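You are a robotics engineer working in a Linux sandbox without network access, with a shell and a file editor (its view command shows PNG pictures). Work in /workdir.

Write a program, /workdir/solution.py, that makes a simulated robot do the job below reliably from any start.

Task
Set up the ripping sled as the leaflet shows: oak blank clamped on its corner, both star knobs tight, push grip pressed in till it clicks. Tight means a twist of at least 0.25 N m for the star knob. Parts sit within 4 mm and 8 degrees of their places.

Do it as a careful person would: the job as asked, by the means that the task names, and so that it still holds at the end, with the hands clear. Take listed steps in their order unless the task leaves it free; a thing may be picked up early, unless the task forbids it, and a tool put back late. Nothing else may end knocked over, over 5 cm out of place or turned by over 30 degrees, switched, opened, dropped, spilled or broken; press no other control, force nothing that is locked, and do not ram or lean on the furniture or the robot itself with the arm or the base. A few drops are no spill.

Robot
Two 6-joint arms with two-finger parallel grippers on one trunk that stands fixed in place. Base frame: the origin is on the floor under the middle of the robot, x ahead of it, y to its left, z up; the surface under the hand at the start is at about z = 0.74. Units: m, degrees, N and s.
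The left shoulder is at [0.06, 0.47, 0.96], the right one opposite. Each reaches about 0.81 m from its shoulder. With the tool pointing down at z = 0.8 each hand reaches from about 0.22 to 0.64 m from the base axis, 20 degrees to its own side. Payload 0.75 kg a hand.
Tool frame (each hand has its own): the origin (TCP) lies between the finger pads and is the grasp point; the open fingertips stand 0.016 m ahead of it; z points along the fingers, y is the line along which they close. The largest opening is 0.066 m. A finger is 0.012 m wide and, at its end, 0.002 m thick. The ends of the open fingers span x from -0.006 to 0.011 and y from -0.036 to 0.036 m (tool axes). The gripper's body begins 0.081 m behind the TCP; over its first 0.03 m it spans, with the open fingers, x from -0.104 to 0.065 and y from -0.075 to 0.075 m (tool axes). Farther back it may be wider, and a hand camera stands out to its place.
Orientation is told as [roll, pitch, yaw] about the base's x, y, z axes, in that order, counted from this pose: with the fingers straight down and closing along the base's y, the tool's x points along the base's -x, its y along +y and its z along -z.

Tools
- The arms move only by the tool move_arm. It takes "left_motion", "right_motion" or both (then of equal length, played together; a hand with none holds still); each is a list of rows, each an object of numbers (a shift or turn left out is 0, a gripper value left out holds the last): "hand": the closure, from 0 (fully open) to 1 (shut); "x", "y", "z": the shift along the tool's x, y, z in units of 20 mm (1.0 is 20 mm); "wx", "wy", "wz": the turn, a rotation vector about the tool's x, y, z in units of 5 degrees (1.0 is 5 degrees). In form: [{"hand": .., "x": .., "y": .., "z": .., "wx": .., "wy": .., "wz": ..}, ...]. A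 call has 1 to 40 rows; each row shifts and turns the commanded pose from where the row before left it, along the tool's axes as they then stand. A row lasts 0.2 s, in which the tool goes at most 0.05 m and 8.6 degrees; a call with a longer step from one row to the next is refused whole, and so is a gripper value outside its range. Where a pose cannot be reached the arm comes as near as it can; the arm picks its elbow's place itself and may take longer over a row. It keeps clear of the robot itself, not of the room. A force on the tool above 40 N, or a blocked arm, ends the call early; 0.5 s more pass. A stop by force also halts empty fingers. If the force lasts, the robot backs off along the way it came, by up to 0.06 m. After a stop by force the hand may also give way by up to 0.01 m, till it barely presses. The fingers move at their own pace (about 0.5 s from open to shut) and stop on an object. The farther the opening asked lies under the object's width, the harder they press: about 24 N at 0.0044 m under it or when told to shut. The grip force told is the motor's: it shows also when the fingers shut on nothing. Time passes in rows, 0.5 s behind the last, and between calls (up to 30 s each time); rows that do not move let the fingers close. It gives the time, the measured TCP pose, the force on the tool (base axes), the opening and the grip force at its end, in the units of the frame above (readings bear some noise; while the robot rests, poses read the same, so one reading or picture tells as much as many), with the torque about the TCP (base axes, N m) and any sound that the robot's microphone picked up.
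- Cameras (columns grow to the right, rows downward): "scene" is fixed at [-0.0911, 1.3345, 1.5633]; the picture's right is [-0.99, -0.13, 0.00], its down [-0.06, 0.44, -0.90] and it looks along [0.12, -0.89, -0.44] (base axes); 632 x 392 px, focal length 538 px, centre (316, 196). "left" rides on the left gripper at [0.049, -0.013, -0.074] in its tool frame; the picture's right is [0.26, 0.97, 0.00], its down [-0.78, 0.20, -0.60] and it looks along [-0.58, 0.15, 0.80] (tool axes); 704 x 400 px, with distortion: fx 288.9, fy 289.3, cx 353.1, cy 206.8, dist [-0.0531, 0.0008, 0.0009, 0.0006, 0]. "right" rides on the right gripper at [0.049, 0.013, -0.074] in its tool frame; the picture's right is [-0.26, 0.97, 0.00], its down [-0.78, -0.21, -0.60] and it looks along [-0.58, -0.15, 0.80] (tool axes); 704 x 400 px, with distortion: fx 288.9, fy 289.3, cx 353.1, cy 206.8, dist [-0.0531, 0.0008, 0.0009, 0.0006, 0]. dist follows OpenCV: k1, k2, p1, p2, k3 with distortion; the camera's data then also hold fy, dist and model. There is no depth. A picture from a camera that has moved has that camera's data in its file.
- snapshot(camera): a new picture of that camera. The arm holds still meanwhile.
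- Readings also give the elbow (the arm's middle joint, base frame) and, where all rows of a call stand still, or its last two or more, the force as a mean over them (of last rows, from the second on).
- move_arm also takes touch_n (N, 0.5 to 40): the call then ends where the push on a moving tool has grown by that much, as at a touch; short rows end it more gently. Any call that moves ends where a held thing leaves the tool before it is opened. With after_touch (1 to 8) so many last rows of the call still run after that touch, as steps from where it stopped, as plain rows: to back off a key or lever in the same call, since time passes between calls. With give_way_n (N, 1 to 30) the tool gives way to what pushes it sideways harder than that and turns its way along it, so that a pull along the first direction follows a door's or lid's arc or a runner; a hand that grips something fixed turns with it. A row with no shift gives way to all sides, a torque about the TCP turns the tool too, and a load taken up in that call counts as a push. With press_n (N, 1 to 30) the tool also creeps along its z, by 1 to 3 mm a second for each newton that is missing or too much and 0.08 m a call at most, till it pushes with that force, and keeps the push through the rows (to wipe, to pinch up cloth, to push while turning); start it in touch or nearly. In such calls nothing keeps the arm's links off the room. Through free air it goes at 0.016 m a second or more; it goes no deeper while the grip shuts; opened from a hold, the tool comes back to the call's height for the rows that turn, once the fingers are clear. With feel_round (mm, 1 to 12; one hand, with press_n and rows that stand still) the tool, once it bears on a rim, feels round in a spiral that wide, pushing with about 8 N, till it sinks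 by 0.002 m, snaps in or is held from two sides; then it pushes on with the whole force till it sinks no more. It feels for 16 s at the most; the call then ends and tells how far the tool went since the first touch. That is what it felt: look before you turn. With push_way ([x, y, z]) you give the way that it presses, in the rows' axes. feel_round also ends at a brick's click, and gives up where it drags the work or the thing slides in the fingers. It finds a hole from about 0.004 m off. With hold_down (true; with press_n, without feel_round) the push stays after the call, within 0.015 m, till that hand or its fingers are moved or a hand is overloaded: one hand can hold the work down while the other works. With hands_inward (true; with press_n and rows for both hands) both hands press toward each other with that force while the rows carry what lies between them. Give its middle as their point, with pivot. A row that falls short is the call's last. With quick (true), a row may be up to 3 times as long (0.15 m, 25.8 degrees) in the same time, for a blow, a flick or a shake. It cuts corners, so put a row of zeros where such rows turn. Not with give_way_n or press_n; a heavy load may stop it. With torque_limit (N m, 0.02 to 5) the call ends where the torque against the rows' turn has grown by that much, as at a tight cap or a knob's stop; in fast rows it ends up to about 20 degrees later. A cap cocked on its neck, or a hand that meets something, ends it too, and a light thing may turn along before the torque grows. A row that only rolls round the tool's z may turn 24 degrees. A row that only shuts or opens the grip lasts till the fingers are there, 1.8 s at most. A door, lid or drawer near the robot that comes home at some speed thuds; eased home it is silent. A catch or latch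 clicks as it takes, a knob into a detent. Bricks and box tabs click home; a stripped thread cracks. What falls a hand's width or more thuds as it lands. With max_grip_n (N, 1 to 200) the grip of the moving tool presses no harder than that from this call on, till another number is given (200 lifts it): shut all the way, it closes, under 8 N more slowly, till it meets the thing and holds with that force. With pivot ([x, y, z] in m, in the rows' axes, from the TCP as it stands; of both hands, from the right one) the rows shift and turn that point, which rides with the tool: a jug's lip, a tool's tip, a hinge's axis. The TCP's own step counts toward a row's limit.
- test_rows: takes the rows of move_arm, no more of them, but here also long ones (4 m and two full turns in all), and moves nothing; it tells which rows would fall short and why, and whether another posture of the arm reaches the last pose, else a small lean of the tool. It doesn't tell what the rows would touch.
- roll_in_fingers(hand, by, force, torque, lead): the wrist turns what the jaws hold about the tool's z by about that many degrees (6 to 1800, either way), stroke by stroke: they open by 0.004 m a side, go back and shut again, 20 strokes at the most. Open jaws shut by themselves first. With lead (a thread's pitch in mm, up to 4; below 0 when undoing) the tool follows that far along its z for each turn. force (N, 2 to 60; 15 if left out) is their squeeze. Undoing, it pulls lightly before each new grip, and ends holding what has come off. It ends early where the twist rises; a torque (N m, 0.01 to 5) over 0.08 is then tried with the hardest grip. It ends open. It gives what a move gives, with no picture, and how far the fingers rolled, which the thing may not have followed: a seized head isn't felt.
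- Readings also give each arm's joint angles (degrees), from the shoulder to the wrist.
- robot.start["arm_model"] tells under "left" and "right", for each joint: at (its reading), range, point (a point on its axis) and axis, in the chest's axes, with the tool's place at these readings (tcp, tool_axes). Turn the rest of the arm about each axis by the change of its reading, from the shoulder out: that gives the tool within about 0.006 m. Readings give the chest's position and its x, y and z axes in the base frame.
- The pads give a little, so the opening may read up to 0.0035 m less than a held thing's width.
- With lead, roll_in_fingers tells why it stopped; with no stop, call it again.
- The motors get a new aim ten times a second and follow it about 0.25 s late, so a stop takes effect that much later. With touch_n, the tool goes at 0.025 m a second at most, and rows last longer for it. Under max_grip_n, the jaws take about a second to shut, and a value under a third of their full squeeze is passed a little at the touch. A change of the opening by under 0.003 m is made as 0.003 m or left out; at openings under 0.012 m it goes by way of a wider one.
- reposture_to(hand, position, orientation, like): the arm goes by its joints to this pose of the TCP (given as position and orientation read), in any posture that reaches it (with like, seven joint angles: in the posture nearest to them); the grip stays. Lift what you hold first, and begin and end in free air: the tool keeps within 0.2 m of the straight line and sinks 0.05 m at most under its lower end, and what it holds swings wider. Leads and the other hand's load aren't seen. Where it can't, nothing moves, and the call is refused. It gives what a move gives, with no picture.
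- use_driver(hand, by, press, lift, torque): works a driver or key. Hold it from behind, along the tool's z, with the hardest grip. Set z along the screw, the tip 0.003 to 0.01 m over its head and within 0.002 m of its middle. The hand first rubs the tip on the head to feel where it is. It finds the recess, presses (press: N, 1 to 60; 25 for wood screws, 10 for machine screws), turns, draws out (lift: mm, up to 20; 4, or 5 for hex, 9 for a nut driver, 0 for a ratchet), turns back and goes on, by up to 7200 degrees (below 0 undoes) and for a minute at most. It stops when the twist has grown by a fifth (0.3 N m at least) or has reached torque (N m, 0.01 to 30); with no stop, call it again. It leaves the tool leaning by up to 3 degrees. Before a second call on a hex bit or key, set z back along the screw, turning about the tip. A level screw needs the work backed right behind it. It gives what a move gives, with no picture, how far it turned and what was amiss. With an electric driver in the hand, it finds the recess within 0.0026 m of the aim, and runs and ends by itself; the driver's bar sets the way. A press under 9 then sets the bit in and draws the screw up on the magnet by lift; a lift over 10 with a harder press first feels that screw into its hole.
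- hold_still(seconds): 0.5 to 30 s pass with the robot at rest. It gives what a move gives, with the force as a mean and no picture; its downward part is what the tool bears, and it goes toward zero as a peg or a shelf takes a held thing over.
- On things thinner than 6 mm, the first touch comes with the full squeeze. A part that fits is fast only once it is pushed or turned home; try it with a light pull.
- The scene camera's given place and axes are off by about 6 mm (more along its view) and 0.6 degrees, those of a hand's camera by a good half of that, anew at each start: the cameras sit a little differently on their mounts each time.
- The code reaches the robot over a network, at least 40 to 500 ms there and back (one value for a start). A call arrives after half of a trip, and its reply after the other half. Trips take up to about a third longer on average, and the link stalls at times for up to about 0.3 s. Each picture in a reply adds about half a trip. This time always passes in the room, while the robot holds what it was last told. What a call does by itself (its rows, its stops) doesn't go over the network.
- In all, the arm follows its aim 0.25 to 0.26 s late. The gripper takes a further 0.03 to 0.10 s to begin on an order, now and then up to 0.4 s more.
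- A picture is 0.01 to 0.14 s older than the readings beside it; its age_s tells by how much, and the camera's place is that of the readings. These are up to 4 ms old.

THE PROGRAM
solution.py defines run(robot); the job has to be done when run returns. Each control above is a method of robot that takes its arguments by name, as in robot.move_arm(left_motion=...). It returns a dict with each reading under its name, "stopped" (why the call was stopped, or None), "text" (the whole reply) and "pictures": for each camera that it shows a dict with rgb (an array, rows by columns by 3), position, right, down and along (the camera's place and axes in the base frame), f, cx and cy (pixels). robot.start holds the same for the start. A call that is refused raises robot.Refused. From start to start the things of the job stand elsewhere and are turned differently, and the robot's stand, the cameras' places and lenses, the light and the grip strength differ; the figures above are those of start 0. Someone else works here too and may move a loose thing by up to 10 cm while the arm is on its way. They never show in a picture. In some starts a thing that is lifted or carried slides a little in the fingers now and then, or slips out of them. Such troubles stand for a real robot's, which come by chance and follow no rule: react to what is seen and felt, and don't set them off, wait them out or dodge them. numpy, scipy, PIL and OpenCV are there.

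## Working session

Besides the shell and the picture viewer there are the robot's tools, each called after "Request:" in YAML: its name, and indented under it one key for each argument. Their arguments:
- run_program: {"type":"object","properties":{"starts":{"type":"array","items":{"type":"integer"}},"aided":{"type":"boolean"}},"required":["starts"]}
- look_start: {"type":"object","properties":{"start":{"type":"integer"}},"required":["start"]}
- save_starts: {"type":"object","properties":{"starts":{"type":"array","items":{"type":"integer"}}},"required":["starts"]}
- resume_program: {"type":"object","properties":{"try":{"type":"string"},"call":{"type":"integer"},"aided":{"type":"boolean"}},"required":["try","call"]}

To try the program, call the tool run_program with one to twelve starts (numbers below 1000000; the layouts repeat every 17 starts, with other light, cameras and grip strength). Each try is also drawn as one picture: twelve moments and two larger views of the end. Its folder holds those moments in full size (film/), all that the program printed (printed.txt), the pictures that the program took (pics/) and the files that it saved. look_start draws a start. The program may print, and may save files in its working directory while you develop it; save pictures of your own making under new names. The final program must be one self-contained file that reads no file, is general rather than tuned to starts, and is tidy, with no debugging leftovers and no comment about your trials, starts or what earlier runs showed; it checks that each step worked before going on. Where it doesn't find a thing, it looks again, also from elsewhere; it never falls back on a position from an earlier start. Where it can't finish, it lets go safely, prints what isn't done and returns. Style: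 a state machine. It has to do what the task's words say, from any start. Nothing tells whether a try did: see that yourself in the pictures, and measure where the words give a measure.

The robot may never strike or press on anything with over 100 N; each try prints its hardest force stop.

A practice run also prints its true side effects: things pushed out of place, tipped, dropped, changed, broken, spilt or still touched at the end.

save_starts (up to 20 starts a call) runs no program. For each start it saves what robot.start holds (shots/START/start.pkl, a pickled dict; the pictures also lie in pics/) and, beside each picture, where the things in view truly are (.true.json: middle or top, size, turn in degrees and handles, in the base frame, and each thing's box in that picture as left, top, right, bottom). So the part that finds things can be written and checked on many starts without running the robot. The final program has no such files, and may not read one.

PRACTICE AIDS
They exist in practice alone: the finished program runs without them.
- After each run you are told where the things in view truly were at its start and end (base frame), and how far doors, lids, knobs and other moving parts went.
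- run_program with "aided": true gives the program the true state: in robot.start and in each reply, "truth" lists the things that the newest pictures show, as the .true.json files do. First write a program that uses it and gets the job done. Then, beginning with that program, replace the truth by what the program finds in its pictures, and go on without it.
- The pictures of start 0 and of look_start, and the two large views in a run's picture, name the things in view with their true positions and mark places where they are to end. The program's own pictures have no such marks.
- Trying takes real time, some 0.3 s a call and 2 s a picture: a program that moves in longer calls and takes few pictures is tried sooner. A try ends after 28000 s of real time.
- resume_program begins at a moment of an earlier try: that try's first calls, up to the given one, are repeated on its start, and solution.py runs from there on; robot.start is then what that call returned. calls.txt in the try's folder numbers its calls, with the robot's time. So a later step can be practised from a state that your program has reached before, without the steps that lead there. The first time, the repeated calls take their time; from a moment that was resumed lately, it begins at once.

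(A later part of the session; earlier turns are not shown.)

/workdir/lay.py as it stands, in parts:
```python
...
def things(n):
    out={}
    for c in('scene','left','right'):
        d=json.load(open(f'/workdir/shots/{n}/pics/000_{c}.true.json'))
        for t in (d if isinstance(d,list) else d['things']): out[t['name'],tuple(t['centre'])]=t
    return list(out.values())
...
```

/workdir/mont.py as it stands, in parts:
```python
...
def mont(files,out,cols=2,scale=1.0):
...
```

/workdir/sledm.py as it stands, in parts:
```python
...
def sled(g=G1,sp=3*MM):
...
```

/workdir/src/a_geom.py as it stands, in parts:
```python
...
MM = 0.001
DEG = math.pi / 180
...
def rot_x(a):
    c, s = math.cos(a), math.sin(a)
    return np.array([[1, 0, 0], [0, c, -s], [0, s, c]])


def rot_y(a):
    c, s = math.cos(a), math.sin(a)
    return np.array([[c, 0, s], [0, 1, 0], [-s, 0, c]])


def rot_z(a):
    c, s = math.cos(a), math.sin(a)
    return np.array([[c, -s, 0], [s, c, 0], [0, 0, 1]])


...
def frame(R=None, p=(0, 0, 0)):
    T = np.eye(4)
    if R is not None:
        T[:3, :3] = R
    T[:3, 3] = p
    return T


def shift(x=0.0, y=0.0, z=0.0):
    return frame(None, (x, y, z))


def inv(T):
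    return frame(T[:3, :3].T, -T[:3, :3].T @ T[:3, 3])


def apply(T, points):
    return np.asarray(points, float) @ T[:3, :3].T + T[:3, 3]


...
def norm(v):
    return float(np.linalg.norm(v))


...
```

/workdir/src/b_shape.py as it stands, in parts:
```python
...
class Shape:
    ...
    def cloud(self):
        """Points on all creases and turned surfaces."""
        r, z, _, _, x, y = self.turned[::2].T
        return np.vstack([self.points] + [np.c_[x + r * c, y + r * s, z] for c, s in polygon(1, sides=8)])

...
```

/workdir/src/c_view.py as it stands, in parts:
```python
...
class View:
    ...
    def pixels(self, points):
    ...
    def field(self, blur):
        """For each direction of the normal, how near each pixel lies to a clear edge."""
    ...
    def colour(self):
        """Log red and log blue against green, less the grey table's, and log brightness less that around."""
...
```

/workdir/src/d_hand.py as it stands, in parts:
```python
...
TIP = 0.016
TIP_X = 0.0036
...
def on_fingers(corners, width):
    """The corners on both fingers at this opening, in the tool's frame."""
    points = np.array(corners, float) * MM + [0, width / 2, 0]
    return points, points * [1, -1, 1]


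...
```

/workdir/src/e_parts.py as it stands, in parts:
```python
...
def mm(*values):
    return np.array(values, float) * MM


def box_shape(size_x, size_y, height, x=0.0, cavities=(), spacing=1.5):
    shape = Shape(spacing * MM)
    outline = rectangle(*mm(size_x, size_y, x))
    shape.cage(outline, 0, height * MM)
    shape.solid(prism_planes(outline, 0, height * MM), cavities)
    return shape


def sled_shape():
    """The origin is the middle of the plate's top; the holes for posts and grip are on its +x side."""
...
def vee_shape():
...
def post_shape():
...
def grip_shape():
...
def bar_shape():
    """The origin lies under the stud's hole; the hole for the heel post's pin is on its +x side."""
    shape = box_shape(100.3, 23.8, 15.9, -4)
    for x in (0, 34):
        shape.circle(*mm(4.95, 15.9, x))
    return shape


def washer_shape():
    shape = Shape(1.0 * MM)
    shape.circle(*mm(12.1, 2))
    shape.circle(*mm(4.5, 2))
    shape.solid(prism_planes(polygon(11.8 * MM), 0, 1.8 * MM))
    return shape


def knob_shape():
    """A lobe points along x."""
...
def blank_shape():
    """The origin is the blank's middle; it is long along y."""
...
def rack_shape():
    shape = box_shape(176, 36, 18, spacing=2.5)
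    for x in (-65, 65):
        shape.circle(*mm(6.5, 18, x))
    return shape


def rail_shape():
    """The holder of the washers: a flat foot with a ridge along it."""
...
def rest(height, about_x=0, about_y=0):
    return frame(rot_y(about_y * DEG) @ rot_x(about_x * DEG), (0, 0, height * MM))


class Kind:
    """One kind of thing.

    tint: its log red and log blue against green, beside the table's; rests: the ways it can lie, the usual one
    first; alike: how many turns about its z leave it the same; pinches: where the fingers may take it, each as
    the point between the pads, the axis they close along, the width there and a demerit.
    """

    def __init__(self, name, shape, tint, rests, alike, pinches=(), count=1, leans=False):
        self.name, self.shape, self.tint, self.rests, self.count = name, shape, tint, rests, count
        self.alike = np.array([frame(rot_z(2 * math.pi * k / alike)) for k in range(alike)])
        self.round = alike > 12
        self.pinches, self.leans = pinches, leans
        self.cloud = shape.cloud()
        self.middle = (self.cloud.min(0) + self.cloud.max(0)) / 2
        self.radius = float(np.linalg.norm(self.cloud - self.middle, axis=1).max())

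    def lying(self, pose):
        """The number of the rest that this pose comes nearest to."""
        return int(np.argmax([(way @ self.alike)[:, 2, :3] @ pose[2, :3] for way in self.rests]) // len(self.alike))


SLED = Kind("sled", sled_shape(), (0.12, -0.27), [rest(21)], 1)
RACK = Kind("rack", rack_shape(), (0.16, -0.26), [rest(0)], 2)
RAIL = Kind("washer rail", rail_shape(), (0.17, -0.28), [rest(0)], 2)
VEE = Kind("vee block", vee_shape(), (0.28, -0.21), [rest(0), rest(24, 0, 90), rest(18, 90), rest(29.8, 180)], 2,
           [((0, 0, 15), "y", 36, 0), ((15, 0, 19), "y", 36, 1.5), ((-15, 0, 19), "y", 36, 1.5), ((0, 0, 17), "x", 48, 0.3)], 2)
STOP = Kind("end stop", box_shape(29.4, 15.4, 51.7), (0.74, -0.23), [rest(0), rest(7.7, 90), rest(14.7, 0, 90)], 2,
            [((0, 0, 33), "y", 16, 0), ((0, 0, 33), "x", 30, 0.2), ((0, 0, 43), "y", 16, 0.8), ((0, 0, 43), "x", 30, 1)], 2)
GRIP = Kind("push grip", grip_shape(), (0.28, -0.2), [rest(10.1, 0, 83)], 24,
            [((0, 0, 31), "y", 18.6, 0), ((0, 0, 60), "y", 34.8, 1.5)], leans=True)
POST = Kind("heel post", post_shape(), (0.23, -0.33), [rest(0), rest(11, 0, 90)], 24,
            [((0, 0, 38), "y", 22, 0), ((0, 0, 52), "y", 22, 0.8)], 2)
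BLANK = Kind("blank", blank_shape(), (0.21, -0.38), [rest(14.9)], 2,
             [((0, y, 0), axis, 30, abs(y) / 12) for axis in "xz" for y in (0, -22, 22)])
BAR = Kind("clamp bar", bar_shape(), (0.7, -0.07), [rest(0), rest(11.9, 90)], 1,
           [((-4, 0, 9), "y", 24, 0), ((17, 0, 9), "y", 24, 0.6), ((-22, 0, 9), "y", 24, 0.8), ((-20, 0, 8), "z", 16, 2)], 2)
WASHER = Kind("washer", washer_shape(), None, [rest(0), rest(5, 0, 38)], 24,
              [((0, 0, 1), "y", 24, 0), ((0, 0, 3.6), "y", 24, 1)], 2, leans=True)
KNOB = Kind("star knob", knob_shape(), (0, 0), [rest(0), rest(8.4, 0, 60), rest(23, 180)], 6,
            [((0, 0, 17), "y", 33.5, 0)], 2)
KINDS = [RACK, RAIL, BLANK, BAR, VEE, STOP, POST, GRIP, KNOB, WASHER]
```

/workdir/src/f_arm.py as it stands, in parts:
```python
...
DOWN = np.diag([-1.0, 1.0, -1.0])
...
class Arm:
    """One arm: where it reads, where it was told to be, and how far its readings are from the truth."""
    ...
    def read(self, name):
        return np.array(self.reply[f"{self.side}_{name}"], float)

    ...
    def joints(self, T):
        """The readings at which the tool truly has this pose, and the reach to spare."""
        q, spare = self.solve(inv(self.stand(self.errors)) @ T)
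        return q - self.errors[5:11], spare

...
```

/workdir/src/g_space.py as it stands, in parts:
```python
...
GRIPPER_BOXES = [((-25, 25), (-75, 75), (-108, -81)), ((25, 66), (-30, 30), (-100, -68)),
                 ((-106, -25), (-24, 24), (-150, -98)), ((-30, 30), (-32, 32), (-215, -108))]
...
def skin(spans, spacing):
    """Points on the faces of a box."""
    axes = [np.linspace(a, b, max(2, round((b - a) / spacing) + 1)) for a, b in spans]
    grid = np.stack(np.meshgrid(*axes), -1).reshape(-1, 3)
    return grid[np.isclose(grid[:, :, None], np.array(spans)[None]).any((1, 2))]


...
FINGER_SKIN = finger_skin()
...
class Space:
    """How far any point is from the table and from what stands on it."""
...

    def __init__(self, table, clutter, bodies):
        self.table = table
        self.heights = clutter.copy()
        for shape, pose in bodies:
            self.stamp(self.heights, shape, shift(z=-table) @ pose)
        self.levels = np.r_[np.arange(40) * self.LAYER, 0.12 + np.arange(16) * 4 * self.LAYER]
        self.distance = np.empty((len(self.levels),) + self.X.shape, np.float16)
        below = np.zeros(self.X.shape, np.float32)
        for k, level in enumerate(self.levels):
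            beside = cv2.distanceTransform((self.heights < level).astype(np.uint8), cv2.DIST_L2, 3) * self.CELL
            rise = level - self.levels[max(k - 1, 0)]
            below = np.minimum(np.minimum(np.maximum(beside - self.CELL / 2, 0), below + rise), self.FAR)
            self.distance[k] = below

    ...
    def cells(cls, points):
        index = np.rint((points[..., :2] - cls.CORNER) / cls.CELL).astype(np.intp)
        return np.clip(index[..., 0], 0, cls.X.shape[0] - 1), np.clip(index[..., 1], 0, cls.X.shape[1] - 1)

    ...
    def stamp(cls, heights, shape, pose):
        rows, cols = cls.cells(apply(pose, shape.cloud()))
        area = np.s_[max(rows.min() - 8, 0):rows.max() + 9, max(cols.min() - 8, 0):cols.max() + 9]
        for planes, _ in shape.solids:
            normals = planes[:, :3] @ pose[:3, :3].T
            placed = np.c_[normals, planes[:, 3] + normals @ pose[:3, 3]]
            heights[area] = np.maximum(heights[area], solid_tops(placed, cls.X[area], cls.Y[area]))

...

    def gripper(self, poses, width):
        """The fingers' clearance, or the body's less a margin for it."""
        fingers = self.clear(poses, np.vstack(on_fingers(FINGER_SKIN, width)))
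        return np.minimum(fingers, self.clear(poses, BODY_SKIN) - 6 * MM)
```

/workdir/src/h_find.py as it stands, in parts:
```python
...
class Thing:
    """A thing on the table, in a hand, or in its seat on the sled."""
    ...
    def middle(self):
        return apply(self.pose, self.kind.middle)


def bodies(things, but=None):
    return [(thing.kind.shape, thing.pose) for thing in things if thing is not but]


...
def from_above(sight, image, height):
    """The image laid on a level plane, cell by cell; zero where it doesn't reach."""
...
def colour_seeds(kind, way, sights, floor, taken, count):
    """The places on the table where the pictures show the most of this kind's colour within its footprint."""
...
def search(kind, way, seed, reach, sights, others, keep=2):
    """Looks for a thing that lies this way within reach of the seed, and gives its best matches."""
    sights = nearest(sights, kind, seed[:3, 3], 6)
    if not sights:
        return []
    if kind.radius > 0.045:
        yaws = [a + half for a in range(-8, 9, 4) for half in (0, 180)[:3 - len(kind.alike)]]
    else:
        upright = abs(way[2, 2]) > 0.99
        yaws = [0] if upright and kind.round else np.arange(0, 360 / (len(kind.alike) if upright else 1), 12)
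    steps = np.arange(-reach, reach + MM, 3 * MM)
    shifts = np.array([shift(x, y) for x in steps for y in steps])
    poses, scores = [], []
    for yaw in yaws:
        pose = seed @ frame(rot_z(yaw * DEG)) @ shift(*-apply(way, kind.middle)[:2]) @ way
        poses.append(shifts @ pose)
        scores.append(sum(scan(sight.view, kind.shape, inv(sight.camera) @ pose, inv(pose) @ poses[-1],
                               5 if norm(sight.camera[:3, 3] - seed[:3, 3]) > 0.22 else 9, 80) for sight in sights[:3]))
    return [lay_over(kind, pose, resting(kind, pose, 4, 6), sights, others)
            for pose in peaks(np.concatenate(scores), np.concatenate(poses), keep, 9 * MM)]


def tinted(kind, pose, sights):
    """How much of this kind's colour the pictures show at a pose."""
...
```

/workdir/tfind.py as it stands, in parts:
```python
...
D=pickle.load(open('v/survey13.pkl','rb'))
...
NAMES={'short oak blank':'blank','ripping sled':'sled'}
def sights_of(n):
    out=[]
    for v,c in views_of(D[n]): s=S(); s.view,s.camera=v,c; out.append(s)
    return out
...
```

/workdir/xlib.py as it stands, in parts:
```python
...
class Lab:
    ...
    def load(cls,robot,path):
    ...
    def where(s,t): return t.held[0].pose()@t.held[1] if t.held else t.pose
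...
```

View /workdir/v/a.png

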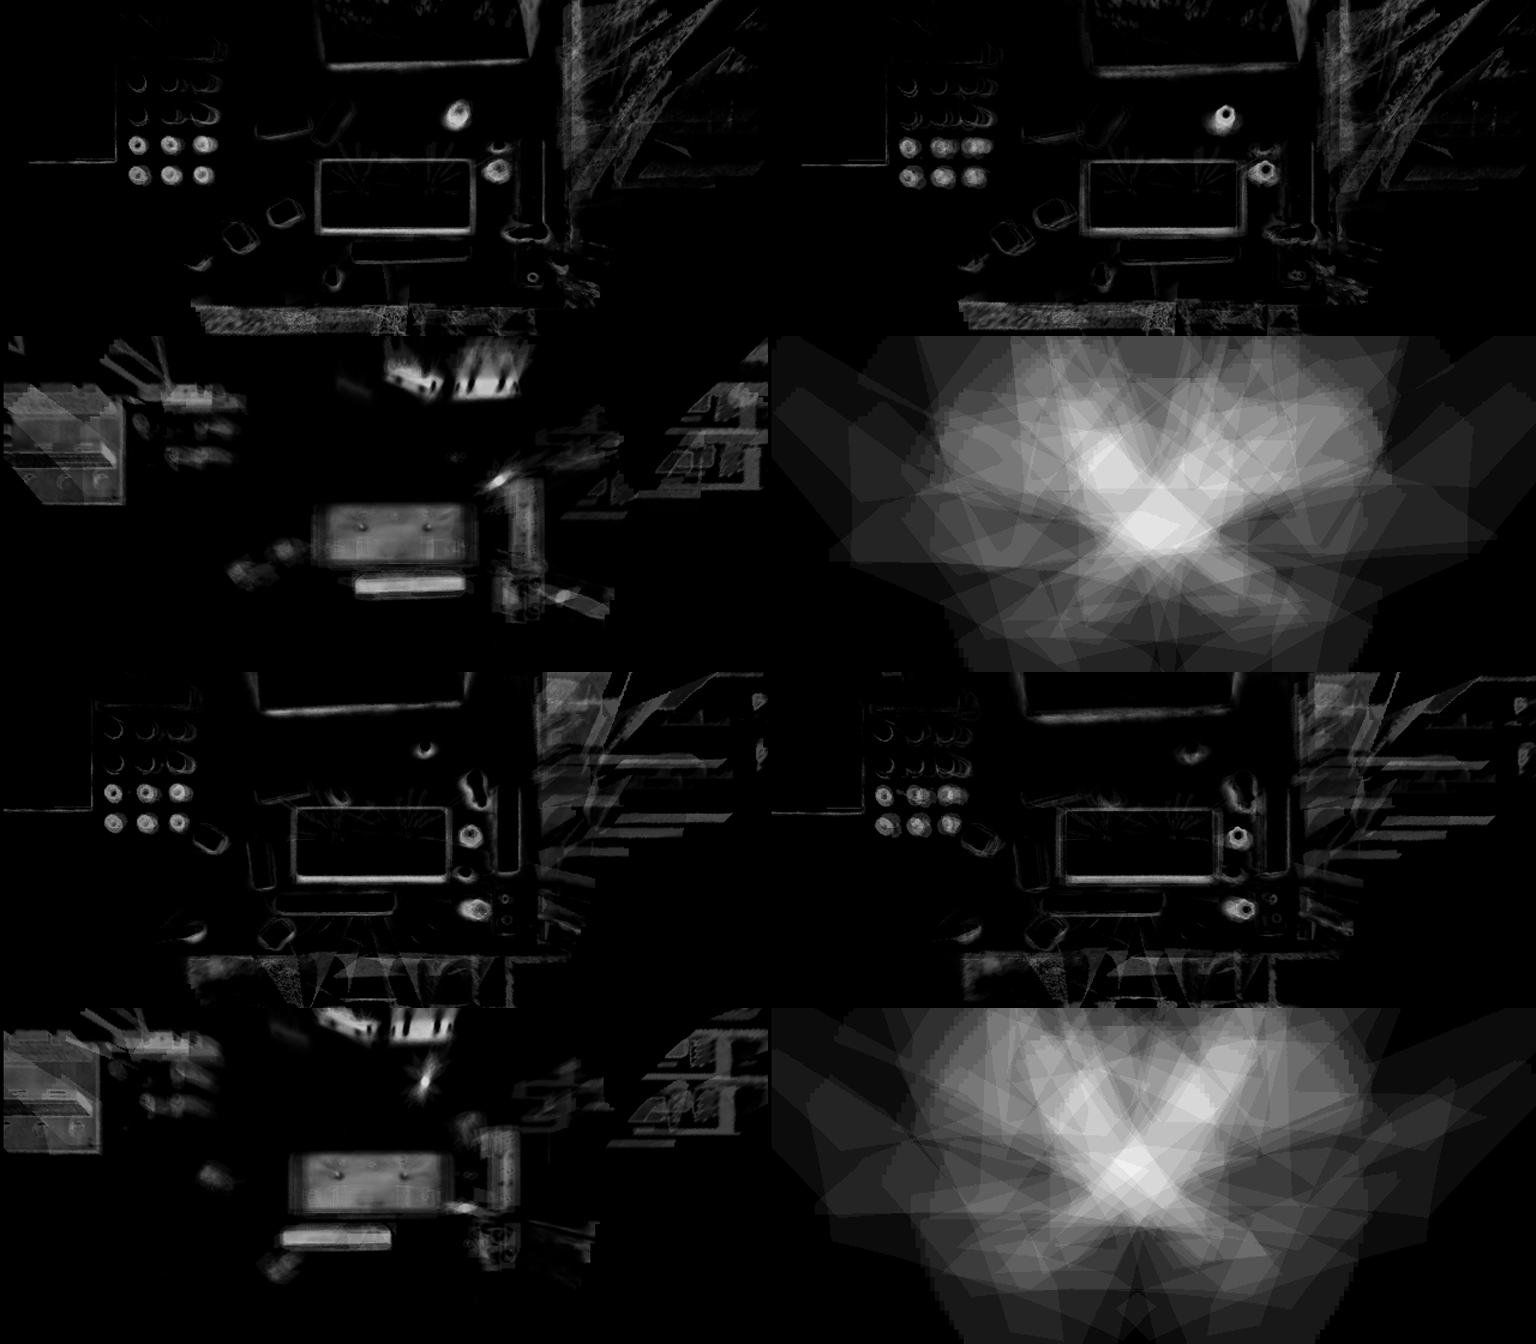

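```bash
cd /workdir && cat >> src/h_find.py <<'E'


def footprints(things, table, margin=0.0):
    heights = np.zeros(Space.X.shape, np.float32)
    for shape, pose in bodies(things):
        Space.stamp(heights, shape, shift(z=-table) @ pose)
    return cv2.distanceTransform(np.uint8(heights < MM), cv2.DIST_L2, 3) * Space.CELL <= margin


def apart(kind, pose, thing):
    """Whether a thing of this kind at this pose is clear of another one's inside."""
    inner = apply(inv(thing.pose) @ pose, 0.5 * (kind.cloud[::4] + kind.middle))
    within = np.any([(inner @ planes[:, :3].T < planes[:, 3]).all(1) for planes, _ in thing.kind.shape.solids], 0)
    return within.mean() < 0.15 and (thing.kind is not kind or norm(apply(pose, kind.middle) - thing.middle) > 0.014)


def find(kind, ways, sights, table, known, count, around=None):
    """Up to so many things of this kind, lying in one of these ways, that are not among the known ones."""
    matches, others = [], bodies(known)
    for way in ways:
        if kind.tint is not None:
            seeds = [(seed, 12 * MM) for seed in colour_seeds(kind, way, sights, table, footprints(known, table),
                                                              count + (3 if kind.radius > 0.045 else 11))]
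        else:
            seeds = [(thing.pose @ shift(x, 0, 12 * MM - 1.4 * way[2, 3]), 24 * MM)
                     for thing in known if thing.kind is RAIL for x in mm(-24, 24)]
        for seed, reach in seeds:
            matches += search(kind, way, seed, reach, sights, others)
    found = []
    for match in sorted(matches, key=lambda match: -match.merit):
        if (len(found) < count and match.merit > 0.46 and all(apart(kind, match.pose, thing) for thing in known + found)
                and (kind.tint is None or tinted(kind, match.pose, sights) > (0.4 if any(kind.tint) else 0.15))):
            found.append(Thing(kind, match.pose))
            found[-1].merit = match.merit  #dev
    find.rest = [m.merit for m in matches if all(apart(kind, m.pose, thing) for thing in known + found)]  #dev
    return found


def silhouettes(sight, things):
    """The pixels that these things cover, with a margin."""
    covered = np.zeros(sight.view.free.shape, np.uint8)
    for thing in things:
        seen = apply(inv(sight.camera) @ thing.pose, thing.kind.hull)
        seen = seen[seen[:, 2] > 0.5 * np.hypot(seen[:, 0], seen[:, 1])]
        if len(seen):
            cv2.fillConvexPoly(covered, cv2.convexHull(np.rint(sight.view.pixels(seen)).astype(np.int32)), 1)
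    return cv2.dilate(covered, np.ones((11, 11))) > 0


def carve(sights, table, things):
    """How high things that aren't known reach over each cell, and which cells were seen to be bare table."""
    votes = []
    for sight in sights:
        view = sight.view
        marked = (np.linalg.norm(view.colour()[..., :2], axis=2) > 0.1) | (view.field(3).max(0) > 150)
        telling = (cv2.erode(view.free, np.ones((5, 5))) > 0) & ~silhouettes(sight, things)
        votes.append(np.uint8(np.dstack([marked & telling, ~marked & telling])))
    heights, standing, bare = np.zeros(Space.X.shape, np.float32), True, None
    for height in np.r_[2:40:6, 40:260:15] * MM:
        marks, clears = np.moveaxis(sum(from_above(sight, vote, table + height) for sight, vote in zip(sights, votes)), 2, 0)
        standing = standing & (marks >= 2) & (marks >= 3.0 * clears)
        heights[standing] = height * 1.15 + 4 * MM
        bare = (clears >= 2) & (clears >= 3.0 * marks) if bare is None else bare
    return cv2.dilate(cv2.erode(heights, np.ones((2, 2))), np.ones((3, 3))), bare
E
./py - <<'E'
s=open('/workdir/src/e_parts.py').read()
s=s.replace('''        self.radius = float''','''        self.hull = self.cloud[::3]
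        self.radius = float''')
open('/workdir/src/e_parts.py','w').write(s)
E
cat > t2.py <<'E'
from tfind import *
ims=[]
for n in map(int,sys.argv[1:]):
    sights=sights_of(n); known=[Thing(SLED,D[n]['sled'])]; t0=time.time(); txt=''
    for kind in KINDS:
        f=find(kind,kind.rests[:2 if kind is WASHER else 1],sights,.74,known,kind.count); known+=f
        tr=[np.array(t['centre']) for t in D[n]['truth'] if NAMES.get(t['name'],t['name'])==kind.name]
        txt+=' '+kind.name[-4:]+''.join(f" {t.merit*100:.0f}"+(f"(E{e*1000:.0f})" if (e:=min([norm(t.middle-c) for c in tr] or [0]))>.003 else '') for t in f)+(' MISS' if len(f)<kind.count else '')+f"/{max(find.rest or [0])*100:.0f}"
    t1=time.time(); H,bare=carve(sights,.74,known); print(n,f'{t1-t0:.0f}s {time.time()-t1:.0f}s',txt)
    im=cv2.applyColorMap(np.uint8(np.clip(np.sqrt(H/.25),0,1)*255),cv2.COLORMAP_JET); im[H==0]=60; im[(H==0)&bare]=200; im[footprints(known,.74)]=(255,255,255); ims.append(im[::-1,::-1][30:350].copy())
    pickle.dump(dict(things=[(t.kind.name,t.pose) for t in known],H=H,bare=bare),open(f'v/world{n}.pkl','wb'))
mont(ims,f'v/a{sys.argv[1]}.png',2,1.2)
E
(./py t2.py 0 1 2 3 4 5 & ./py t2.py 6 7 8 9 10 11; wait)
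```

```text
6 25s 8s  rack 74/59 rail 55/38 lank 63/0  bar 79 78/0 lock 72 67/41 stop 80 74/39 post 71 70/33 grip 56/49 knob 68 63/33 sher 84 81/0
7 26s 7s  rack 77/43 rail 59/43 lank 68/0  bar 83 75/0 lock 78 76/33 stop 81 75/40 post 76 76/39 grip 74/37 knob 70 67/33 sher 72 71/0
8 26s 7s  rack 83/40 rail 66/41 lank 71/0  bar 86 82/0 lock 79 78/43 stop 81 76/51 post 80 73/43 grip 69/54 knob 73 MISS/38 sher 78 78/0
9 24s 7s  rack 76/38 rail 56/37 lank 68/0  bar 74 74/0 lock 74 73/36 stop 76 74/44 post 72 71/37 grip 77/49 knob 69 65/35 sher 70 63/40
10 25s 7s  rack 78/0 rail 63/42 lank 70/0  bar 84 83/0 lock 77 73/42 stop 81 80/42 post 78 75/36 grip 73/49 knob 75 72/35 sher 75 74/0
11 24s 7s  rack 80/0 rail 62/43 lank 70/0  bar 81 75/0 lock 77 65/33 stop 80(E6) 75/49 post 76 73/43 grip 65/46 knob 73 70/40 sher 69 67/0
0 25s 8s  rack 80/0 rail 56/39 lank 67/0  bar 74 64/0 lock 74 73/39 stop 78 74/44 post 65 62/35 grip 65/40 knob 68 60/32 sher 75 65/0
1 26s 7s  rack 78/0 rail 61/39 lank 67/0  bar 84 79/0 lock 74 72/39 stop 78 68/38 post 75 72/39 grip 70/50 knob 72 67/35 sher 75 72/0
2 27s 8s  rack 77/45 rail 66/41 lank 68/0  bar 78 72/0 lock 76 70/35 stop 75 72/43 post 70 70/38 grip 76/40 knob 74 72/38 sher 75 72/0
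3 24s 7s  rack 83/44 rail 66/41 lank 76/0  bar 82 79/0 lock 83 80/39 stop 82 80/42 post 76 75/39 grip 69/46 knob 78 78/40 sher 82 77/0
4 24s 7s  rack 81/62 rail 62/40 lank 68/0  bar 81 80/0 lock 79 78/42 stop 80 75/40 post 81 79/38 grip 74/44 knob 74 73/38 sher 85 76/0
5 25s 7s  rack 76/43 rail 56/38 lank 66/0  bar 80 73/0 lock 70 66/35 stop 68 68/41 post 74 73/34 grip 67/39 knob 65 64/32 sher 74 72/0
```

View /workdir/v/a0.png

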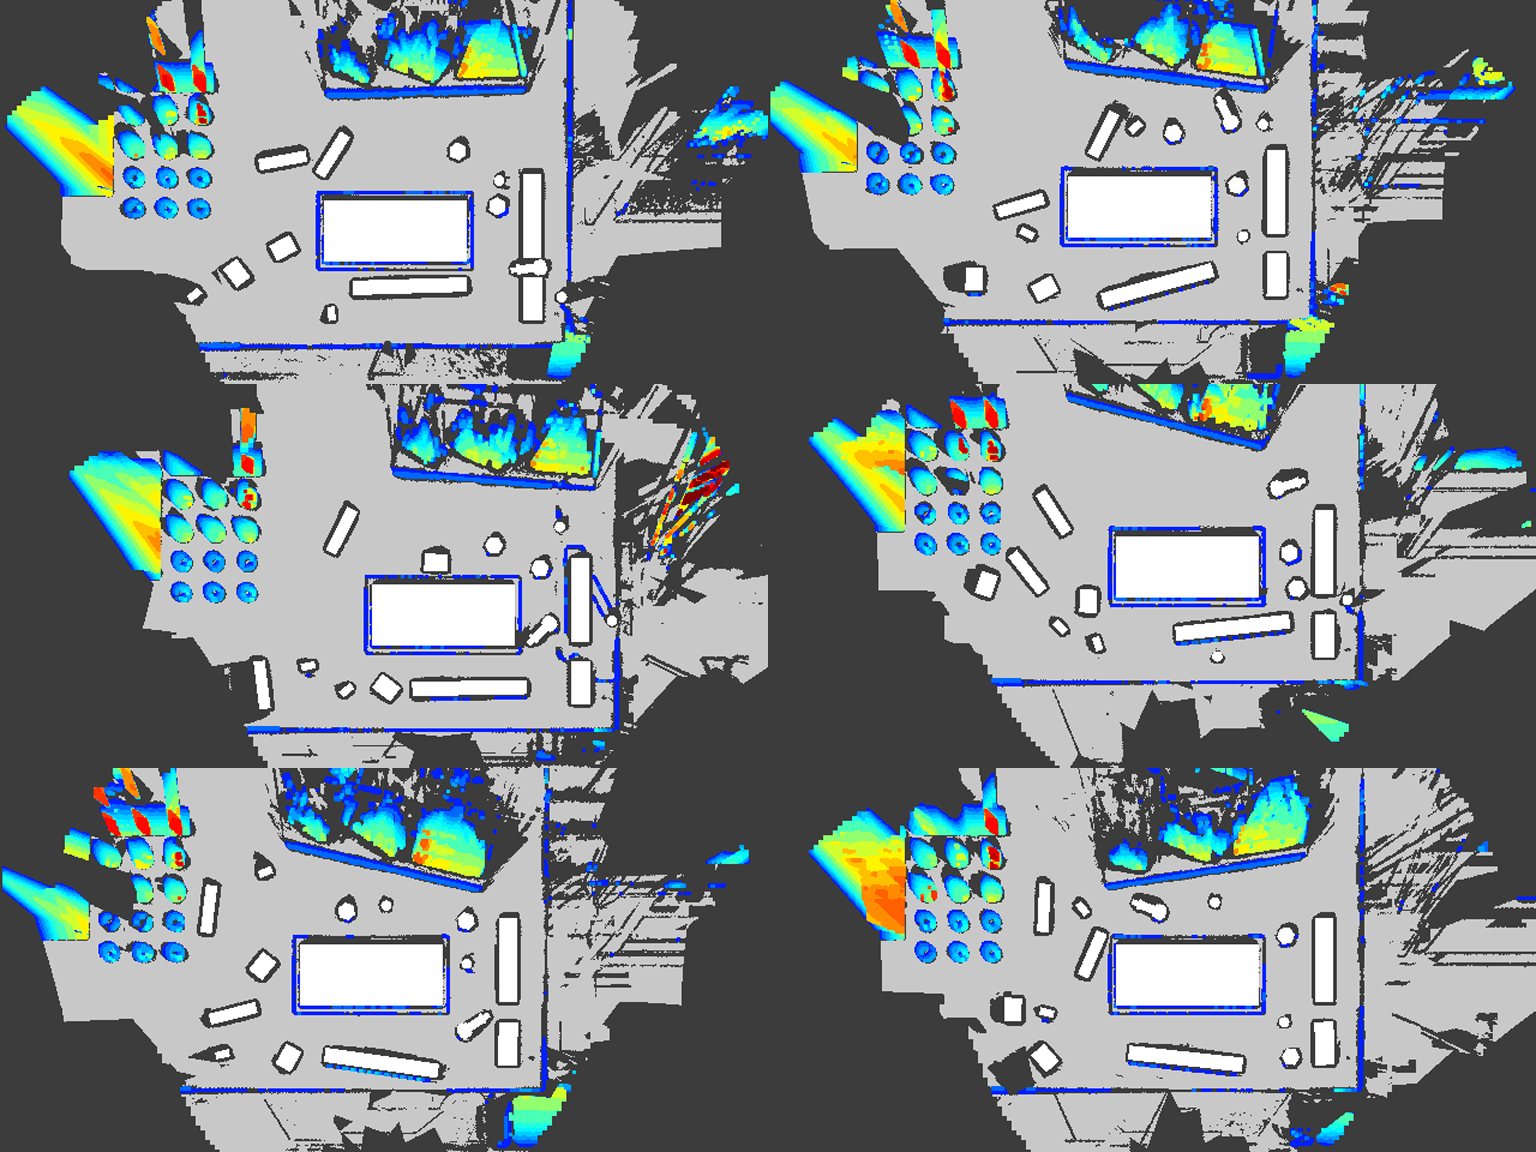

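```bash
cd /workdir
./py - <<'E'
s=open('src/e_parts.py').read()
i=s.index('class Kind:')
s=s[:i]+'''class Kind:
    """One kind of thing.

    tint: its log red and log blue against green, beside the table's; rests: the ways it can lie, the usual one
    first; turns: how many turns about its z leave it the same; flips: the same for turns about its x or y;
    pinches: where the fingers may take it: the point between the pads, their axis, the width there, a demerit.
    """

    def __init__(self, name, shape, tint, rests, turns, flips=(1, 1), pinches=(), count=1, leans=False):
        self.name, self.shape, self.tint, self.rests, self.turns = name, shape, tint, rests, turns
        self.pinches, self.count, self.leans, self.round = pinches, count, leans, turns > 12
        self.cloud = shape.cloud()
        self.middle = np.round((self.cloud.min(0) + self.cloud.max(0)) / 2, 5)
        self.radius = float(np.linalg.norm(self.cloud - self.middle, axis=1).max())
        self.alike = np.array([shift(*self.middle) @ frame(rot_z(a) @ rot_y(b) @ rot_x(c)) @ shift(*-self.middle)
                               for a in circle(turns) for b in circle(flips[1]) for c in circle(flips[0])])

    def lying(self, pose):
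        """The number of the rest that this pose comes nearest to."""
        return int(np.argmax([((way @ self.alike)[:, 2, :3] @ pose[2, :3]).max() for way in self.rests]))


SLED = Kind("sled", sled_shape(), (0.12, -0.27), [rest(21)], 1)
RACK = Kind("rack", rack_shape(), (0.16, -0.26), [rest(0)], 2)
RAIL = Kind("washer rail", rail_shape(), (0.17, -0.28), [rest(0)], 2)
VEE = Kind("vee block", vee_shape(), (0.28, -0.21), [rest(0), rest(24, 0, 90), rest(18, 90), rest(29.8, 180)], 2,
           count=2, pinches=[((0, 0, 15), "y", 36, 0), ((15, 0, 19), "y", 36, 2), ((0, 0, 17), "x", 48, 0.3)])
STOP = Kind("end stop", box_shape(29.4, 15.4, 51.7), (0.74, -0.23), [rest(0), rest(7.7, 90), rest(14.7, 0, 90)], 2, (2, 1),
            count=2, pinches=[((0, 0, z), axis, width, (z - 26) / 20) for z in (26, 35, 44) for axis, width in (("y", 16), ("x", 30))])
GRIP = Kind("push grip", grip_shape(), (0.28, -0.2), [rest(10.1, 0, 83)], 24,
            leans=True, pinches=[((0, 0, 31), "y", 18.6, 0), ((0, 0, 60), "y", 34.8, 2)])
POST = Kind("heel post", post_shape(), (0.23, -0.33), [rest(0), rest(11, 0, 90)], 24,
            count=2, pinches=[((0, 0, z), "y", 22, (z - 28) / 20) for z in (28, 40, 52)])
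BLANK = Kind("blank", blank_shape(), (0.21, -0.38), [rest(14.9)], 2, (1, 4),
             pinches=[((0, y, 0), "x", 30, y / 12) for y in (0, 22)])
BAR = Kind("clamp bar", bar_shape(), (0.7, -0.07), [rest(0), rest(11.9, 90)], 1, (2, 1),
           count=2, pinches=[((x, 0, 8.5), "y", 24, abs(x) / 25) for x in (0, 17, -22)] + [((-20, 0, 8), "z", 16, 2)])
WASHER = Kind("washer", washer_shape(), None, [rest(0), rest(5, 0, 38)], 24, (2, 1),
              count=2, leans=True, pinches=[((0, 0, 1), "y", 24, 0), ((0, 0, 4), "y", 24, 1.5)])
KNOB = Kind("star knob", knob_shape(), (0, 0), [rest(0), rest(8.4, 0, 60), rest(23, 180)], 6,
            count=2, pinches=[((0, 0, 17), "y", 33.5, 0)])
KINDS = [RACK, RAIL, BLANK, BAR, VEE, STOP, POST, GRIP, KNOB, WASHER]
'''
open('src/e_parts.py','w').write(s)
s=open('src/a_geom.py').read()
s+='''

def circle(count):
    return np.arange(count) * 2 * math.pi / count
'''
open('src/a_geom.py','w').write(s)
s=open('src/h_find.py').read()
s=s.replace("len(kind.alike)","kind.turns").replace("thing.kind.hull","thing.kind.cloud[::3]")
s=s.replace("heights[standing] = height * 1.15 + 4 * MM","heights[standing] = height * 1.25 + MM")
open('src/h_find.py','w').write(s)
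E
cat > src/i_plan.py <<'E'
from h_find import *


# ---------------------------------------------------------------- grasps and plans

PAD = np.array([TIP_X, 0, TIP - 4 * MM])
SLACK = 8 * MM
CORNERS = np.vstack([skin(spans, 1000) for spans in GRIPPER_BOXES]) * MM


class Seat:
    """A part's place on the sled, and how deep the part goes down into it."""

    def __init__(self, kind, x, y, z, depth, roll=0):
        self.kind, self.depth = kind, depth * MM
        self.pose = frame(rot_y(roll * DEG), mm(x, y, z))
        self.turns = np.array([frame(rot_z(a)) for a in circle(24)]) if kind is KNOB else kind.alike


class Hold:
    """A grasp of one arm: the tool's pose in the part's frame, the part's width there, and the cost so far."""

    def __init__(self, arm, grasp, width, cost):
        self.arm, self.grasp, self.width, self.cost = arm, grasp, width, cost


@functools.lru_cache(None)
def grasps(kind):
    """The grasps all round each of the kind's pinches, with their widths and demerits."""
    found = []
    for point, axis, width, demerit in kind.pinches:
        across = {"x": rot_z(90 * DEG), "y": np.eye(3), "z": rot_x(90 * DEG)}[axis]
        for flip in circle(2):
            for angle in circle(48):
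                R = across @ rot_y(angle) @ DOWN @ rot_z(flip)
                grasp = frame(R, mm(*point) - R @ PAD)
                if (apply(inv(grasp), kind.cloud)[:, 2].min() > -0.06
                        and all(np.abs(kind.alike @ grasp - other).max((1, 2)).min() > 5e-4 for other, _, _ in found)):
                    found.append((grasp, width * MM, demerit))
    return found


def strain(arm, space, poses, width, rise, rough=False):
    """How awkward it is to take up or set down a part with the tool at these poses; infinite where it won't do.

    The open hand comes and goes along its fingers, the part goes straight up or down by rise.
    A rough reckoning heeds the table but not what stands on it.
    """
    flat = poses.reshape(-1, 4, 4)
    cost = np.full(len(flat), np.inf)
    at = np.flatnonzero(flat[:, 2, 2] < -0.42)
    tips = np.vstack(on_fingers(FINGER_SKIN[FINGER_SKIN[:, 2] == 16], width + SLACK))
    low = np.minimum((flat[at, 2, :3] @ tips.T).min(1), (flat[at, 2, :3] @ CORNERS.T).min(1) - 6 * MM)
    at = at[low + flat[at, 2, 3] > space.table + 0.8 * MM]
    ways = np.repeat(flat[at][None], 3, 0)
    ways[1, :, :3, 3] -= 0.045 * flat[at, :3, 2]
    ways[2, :, 2, 3] += rise
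    q, spare = arm.joints(ways)
    spare, room = spare.min(0), arm.room(q).min(0)
    ok = (spare > 5 * MM) & (room > 6 * DEG) & (np.ptp(q, axis=0).max(-1) < 1)
    at, ways = at[ok], ways[:, ok]
    cost[at] = (4 * np.maximum(1 - spare[ok] / 0.025, 0) ** 2 + 3 * np.maximum(1 - room[ok] / (25 * DEG), 0) ** 2
                + (np.arccos(-flat[at, 2, 2].clip(-1, 1)) / (40 * DEG)) ** 2 + 0.5 * np.maximum(flat[at, 2, 0], 0))
    if len(at) and not rough:
        steps = [ways[0] + share * (ways[k] - ways[0]) for k, share in ((0, 0), (1, 0.3), (1, 0.7), (2, 0.3), (2, 1))]
        clear = space.gripper(np.array(steps), width + SLACK).min(0)
        cost[at] += np.where(clear > 0.7 * MM, 5 * np.maximum(1 - clear / (7 * MM), 0) ** 2, np.inf)
    return cost.reshape(poses.shape[:-2])


class Plan:
    """A hold, the pose at which to let go of the part, the seat there if any, and the cost of the whole way."""

    def __init__(self, hold=None, target=None, seat=None, cost=np.inf):
        self.hold, self.target, self.seat, self.cost = hold, target, seat, cost


class Planner:
    """Plans a part's way to a seat: at once if one hand can do it, else by a stop on the way."""

    LIFT = 0.045

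    def __init__(self, arms, space, sled, kind):
        self.arms, self.space, self.sled, self.kind = arms, space, sled, kind

    def reach(self, hold, poses, turns, rise, rough=False):
        """For each pose of the part: the hold's cost with the strain there, and the best of the equal turns."""
        costs = strain(hold.arm, self.space, poses[:, None] @ turns @ hold.grasp, hold.width, rise, rough)
        return hold.cost + costs.min(1), turns[costs.argmin(1)]

    def holds(self, pose, turns, rise):
        """All ways to take the part at this pose."""
        found = []
        for arm in self.arms:
            for grasp, width, demerit in grasps(self.kind):
                (cost,), (turn,) = self.reach(Hold(arm, grasp, width, demerit), pose[None], turns, rise)
                if cost < np.inf:
                    found.append(Hold(arm, turn @ grasp, width, cost))
        return sorted(found, key=lambda hold: hold.cost)

    def direct(self, holds, seat):
        goal, best = self.sled @ seat.pose, Plan()
        for hold in holds:
            (cost,), (turn,) = self.reach(hold, (shift(z=2 * MM) @ goal)[None], seat.turns, seat.depth + 0.02)
            if cost < best.cost:
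                best = Plan(hold, goal @ turn, seat, cost)
        return best

    def stops(self, spots):
        """The poses in which the part could be set down on free spots of the table, and their demerits."""
        poses, demerits = [], []
        for number, way in enumerate(self.kind.rests[:1 if self.kind is WASHER else 3]):
            upright = abs(way[2, 2]) > 0.99
            yaws = [0] if upright and self.kind.round else circle(24)[:24 // (self.kind.turns if upright else 1)]
            turned = np.array([frame(rot_z(yaw)) @ shift(*-apply(way, self.kind.middle)[:2]) @ way for yaw in yaws])
            placed = (np.array([shift(x, y, self.space.table) for x, y in spots])[:, None] @ turned).reshape(-1, 4, 4)
            room = self.space.room(placed, self.kind.cloud[::9])
            poses.append(placed[room > 10 * MM])
            demerits.append(3 * np.maximum(1 - room[room > 10 * MM] / 0.035, 0) + 2 * number
                            + (4 if self.kind in (POST, WASHER) else 0))
        return np.vstack(poses), np.concatenate(demerits)

    def indirect(self, holds, seat, spots, spare_seats):
        """The best way by a stop on the table or in another seat; failing that, a stop that eases the way."""
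        ends = self.holds(shift(z=2 * MM) @ self.sled @ seat.pose, seat.turns, seat.depth + 0.02)[:30]
        poses, demerits = self.stops(spots)
        poses = np.vstack([poses] + [(shift(z=2 * MM) @ self.sled @ other.pose)[None] for other in spare_seats])
        seats, demerits = [None] * len(demerits) + spare_seats, np.r_[demerits, [0.5] * len(spare_seats)]
        detour = 25 + 8 * np.array([self.kind.lying(pose) for pose in poses]) + 40 * np.max(
            [np.linalg.norm(poses[:, :3, 3] - arm.shoulder, axis=1) for arm in self.arms], 0)

        def costs(chosen, rough):
            down = [self.reach(hold, poses[chosen], self.kind.alike, self.LIFT, rough) for hold in holds[:40]]
            onward = [self.reach(hold, poses[chosen], self.kind.alike, self.LIFT, rough)[0] for hold in ends]
            return np.array([cost for cost, _ in down]) + np.min(onward + [detour[chosen]], 0) + demerits[chosen] + 3, down

        order = np.argsort(costs(np.arange(len(poses)), True)[0].min(0))
        best = Plan()
        for chosen in (order[:40], order[40:200:4], order[200:2000:45]):
            if len(chosen) and best.cost > 15:
                total, down = costs(chosen, False)
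                h, k = np.unravel_index(total.argmin(), total.shape)
                if total[h, k] < best.cost:
                    other = seats[chosen[k]]
                    target = (self.sled @ other.pose if other else poses[chosen[k]]) @ down[h][1][k]
                    best = Plan(holds[h], target, other, total[h, k])
        return best
E
sed -i '1s/.*/import functools\nimport math/' src/a_geom.py
./py - <<'E'
s=open('src/g_space.py').read()
s=s.replace('''    def __init__(self, table, clutter, bodies):
        self.table = table
''','''    def __init__(self, table, clutter, bare, bodies):
        self.table = table
''').replace('''        self.levels = np.r_''','''        self.open = cv2.distanceTransform(np.uint8(bare & (self.heights < MM)), cv2.DIST_L2, 3) * self.CELL
        self.levels = np.r_''').replace('''    def gripper(self''','''    def room(self, poses, points):
        """For each pose, how much bare table there is all round under these points of it."""
        return self.open[self.cells(points @ poses[:, :3, :3].swapaxes(1, 2) + poses[:, None, :3, 3])].min(1)

    def gripper(self''')
open('src/g_space.py','w').write(s)
E
cat > t3.py <<'E'
from dev import *
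from i_plan import *
K={k.name:k for k in KINDS+[SLED]}
class R:
    def __init__(s,n): s.start=pickle.load(open(f'shots/{n}/start.pkl','rb'))
def two(k,x,y,z,d): return [Seat(k,x,s*y,z,d) for s in(1,-1)]
STEPS=[two(VEE,-32,70,-8,8),two(STOP,-32,129,-14,14),[Seat(GRIP,38,0,-12.8,13)],two(POST,44,70,-13,13),[Seat(BLANK,-32,0,29,30,45)],two(BAR,10,70,50,26),two(WASHER,10,70,66,10),two(KNOB,10,70,68,9)]
tl=lambda T:round(math.degrees(math.acos(min(1,-T[2,2]))))
for n in map(int,sys.argv[1:]):
    W=pickle.load(open(f'v/world{n}.pkl','rb')); things=[Thing(K[k],p) for k,p in W['things']]; sled=things[0].pose; r=R(n); arms=[Arm(r,h) for h in('left','right')]
    H=np.where(W['H']<.008,np.minimum(W['H'],.003),W['H']); fp=footprints(things,.74,.008); hull=np.zeros(H.shape,np.uint8); cv2.fillConvexPoly(hull,cv2.convexHull(np.argwhere(fp)[:,::-1].astype(np.int32)),1)
    bare=(W['bare']|footprints(things[1:],.74,.012))&(cv2.dilate(hull,np.ones((13,13)))>0); t0=time.time(); txt=''
    for seats in STEPS:
        seats=list(seats); kind=seats[0].kind; txt+=' |'+kind.name[-4:]
        for it in range(7):
            if not seats: break
            loose=[t for t in things if t.kind is kind and t.seat is None]
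            if not loose: txt+=' none'; break
            P={}; D={}
            for t in loose:
                pl=Planner(arms,Space(.74,H,bare,bodies(things,t)),sled,kind); hs=pl.holds(t.pose,kind.alike,.045); P[t]=pl,hs
                for s in seats: D[t,s]=pl.direct(hs,s)
            c=lambda t,s:min(D[t,s].cost,12)+sum(min(min(D[t2,s2].cost,12) for t2 in loose if t2 is not t) for s2 in seats if s2 is not s and len(loose)>1)*.999
            t,s=min(D,key=lambda k:c(*k)+1e-3*norm(k[0].middle-apply(sled,k[1].pose[:3,3]))); p=D[t,s]; pl,hs=P[t]
            if p.cost>8 and hs:
                g=np.argwhere(pl.space.open[::12,::12]>.016)*12; spots=np.c_[Space.X[g[:,0],g[:,1]],Space.Y[g[:,0],g[:,1]]]
                p2=pl.indirect(hs,s,spots,[])
                if p2.cost<p.cost: p=p2
            if p.hold is None: txt+=f' NOPLAN({len(hs)})'; t.seat=s; t.pose=sled@s.pose; seats.remove(s); continue
            txt+=f" {p.hold.arm.side[0].upper()}{tl(t.pose@p.hold.grasp)}{'>' if p.seat else '~'}{tl(p.target@p.hold.grasp)}:{p.cost:.0f}"
            t.pose=p.target
            if p.seat is s: t.seat=s; seats.remove(s)
    print(n,f'{time.time()-t0:.0f}s',txt)
E
(./py t3.py 0 1 2 3 4 5 & ./py t3.py 6 7 8 9 10 11; wait)
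```

```text
0 11s  |lock L0>0:1 L0~0:5 R0>0:0 |stop L7>8:0 R23>23:1 |grip R2~0:6 R46>38:3 |post R7>8:0 R38>38:3 |lank R1>45:1 | bar L8>8:3 L15~15:11 R0>0:1 |sher R2>0:0 R28>30:2 |knob R0>0:0 R30>30:2
1 8s  |lock L0>0:1 L30>30:5 |stop L0>0:0 NOPLAN(0) |grip R47>38:6 |post R22>22:1 R30~30:10 L15>15:1 |lank L8>45:1 | bar L8>8:1 NOPLAN(0) |sher R13>15:1 R43>45:6 |knob R15>15:0 NOPLAN(0)
2 7s  |lock R0>0:0 R15>15:3 |stop L15>15:0 R15>15:1 |grip R37>45:2 |post R0>0:0 R15>15:1 |lank R0>45:1 | bar L37>38:6 L0~0:7 R0>0:1 |sher R7>8:0 R6>8:0 |knob R0>0:0 R15>15:0
3 7s  |lock L30>30:6 L8~8:5 R8>8:1 |stop L22>23:1 R38>38:4 |grip R32~0:12 R45>38:3 |post R22>22:1 R45>45:5 |lank R0>45:1 | bar L45>45:6 NOPLAN(0) |sher R7>8:0 R36>38:3 |knob R7>8:0 R30>30:2
4 6s  |lock L0>0:1 L30>30:5 |stop L0>0:0 L53~53:9 R8>8:0 |grip R38>45:4 |post R22>22:1 NOPLAN(0) |lank NOPLAN(0) | bar L7>8:1 L7~8:11 R15>15:2 |sher R14>15:1 R44>45:6 |knob R23>22:1 NOPLAN(0)
5 8s  |lock L22>22:3 L0~0:6 R22>22:3 |stop L15>15:0 L30~30:6 R23>23:1 |grip NOPLAN(0) |post R15>15:0 R38>38:4 |lank R0>45:3 | bar L30>30:4 L7~8:8 R15>15:2 |sher R3>0:0 R21>23:2 |knob R0>0:0 R22>22:1
6 9s  |lock L0>0:0 L8>8:1 |stop L0>0:0 L38>38:4 |grip R15~1:8 L30>53:3 |post L23>22:1 R53>52:8 |lank L0>45:1 | bar L0>0:1 NOPLAN(0) |sher R44>45:4 L39>38:4 |knob L30>30:2 R38>38:3
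7 8s  |lock L7>8:1 L23~22:6 R0>0:1 |stop L7>8:0 L8~8:4 R0>0:0 |grip R40>45:5 |post R38>38:3 R45>45:8 |lank L7>45:2 | bar L15>15:2 L23~23:13 R8>8:1 |sher R6>8:0 R37>38:4 |knob R7>8:0 R30>30:2
8 9s  |lock L0>0:1 L38>38:5 |stop L0>0:0 L30~30:5 R8>8:0 |grip R51>45:4 |post R23>22:1 R30~30:10 L30>30:2 |lank L7>45:1 | bar L8>8:1 NOPLAN(0) |sher R14>15:1 R44>45:6 |knob R15>15:0 none
9 7s  |lock L22>22:3 L0~0:5 R15>15:2 |stop R8>8:0 L45>45:8 |grip R40>45:5 |post R15>15:0 R30>30:3 |lank R1>45:1 | bar L30>30:6 L0~0:7 R8>8:2 |sher R2>0:0 R20>23:2 |knob R0>0:0 R22>22:1
10 7s  |lock L0>0:1 L38>38:5 |stop L7>8:0 L23~23:5 R8>8:0 |grip R15~15:7 L46>38:3 |post R22>22:1 NOPLAN(0) |lank L7>45:1 | bar L7>8:1 L45>45:8 |sher R14>15:1 R13>45:10 |knob R15>15:0 R45>45:3
11 9s  |lock R15>15:2 L8~8:6 R8>8:1 |stop L15>15:1 R30>30:2 |grip R16~1:7 R30>53:3 |post R7>8:0 R23>22:1 |lank R1>45:1 | bar L0~0:7 R15>15:2 NOPLAN(0) |sher R1>0:0 R13>15:1 |knob R0>0:0 R15>15:0
```

```bash
cd /workdir && cat > t4.py <<'E'
import sys; sys.argv=sys.argv[:1]
from t3 import *
for n in range(12):
    W=pickle.load(open(f'v/world{n}.pkl','rb')); things=[Thing(K[k],p) for k,p in W['things']]; sled=things[0].pose; r=R(n); arms=[Arm(r,h) for h in('left','right')]
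    H=np.where(W['H']<.008,np.minimum(W['H'],.003),W['H'])
    for t in things[3:]:
        d=min(norm((t.middle-a.shoulder)[:2]) for a in arms)
        if d<.63 and t.kind is not BLANK: continue
        pl=Planner(arms,Space(.74,H,W['bare'],bodies(things,t)),sled,t.kind); hs=pl.holds(t.pose,t.kind.alike,.045)
        p0=Planner(arms,Space(.74,H*0,W['bare'],bodies(things[:1])),sled,t.kind); h0=p0.holds(t.pose,t.kind.alike,.045)
        p1=Planner(arms,Space(.74,H*0,W['bare'],[]),sled,t.kind); h1=p1.holds(t.pose,t.kind.alike,.045)
        f=lambda hs:f"{len(hs)}:{hs[0].cost:.1f}@{tl(t.pose@hs[0].grasp)}" if hs else '-'
        if not hs or hs[0].cost>3.5: print(n,t.kind.name,t.middle[:2],f'd={d:.3f} all',f(hs),'sled only',f(h0),'empty',f(h1))
E
./py t4.py
```

```text
0 clamp bar [0.6  0.11] d=0.653 all 11:4.3@30 sled only 11:4.3@30 empty 11:4.3@30
1 clamp bar [0.64 0.1 ] d=0.692 all 6:4.4@30 sled only 6:4.4@30 empty 8:4.4@30
1 end stop [0.66 0.03] d=0.742 all - sled only - empty -
1 push grip [ 0.69 -0.16] d=0.703 all 4:3.8@47 sled only 7:3.8@38 empty 7:3.8@38
1 star knob [ 0.65 -0.05] d=0.724 all - sled only - empty -
2 clamp bar [0.62 0.09] d=0.677 all 17:3.6@37 sled only 17:3.6@37 empty 17:3.6@37
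3 clamp bar [0.66 0.2 ] d=0.652 all - sled only - empty -
3 push grip [ 0.71 -0.28] d=0.679 all 9:4.9@32 sled only 17:4.9@32 empty 17:4.9@32
4 blank [0.31 0.  ] d=0.529 all - sled only 50:0.0@8 empty 50:0.0@8
4 end stop [0.71 0.25] d=0.685 all 2:4.3@53 sled only 2:4.3@53 empty 2:4.3@53
4 heel post [ 0.64 -0.01] d=0.741 all - sled only - empty -
5 push grip [0.63 0.  ] d=0.738 all - sled only - empty -
6 clamp bar [0.61 0.1 ] d=0.659 all - sled only - empty -
7 clamp bar [0.63 0.2 ] d=0.632 all 20:3.8@30 sled only 30:3.8@30 empty 30:3.8@30
7 heel post [ 0.62 -0.03] d=0.718 all 6:4.3@53 sled only 6:4.3@53 empty 13:3.0@45
8 clamp bar [0.65 0.12] d=0.683 all - sled only - empty -
9 end stop [0.63 0.01] d=0.727 all 1:6.3@45 sled only 1:6.3@45 empty 1:4.2@45
10 heel post [ 0.7  -0.09] d=0.742 all - sled only - empty -
11 clamp bar [0.65 0.13] d=0.681 all - sled only - empty -
```

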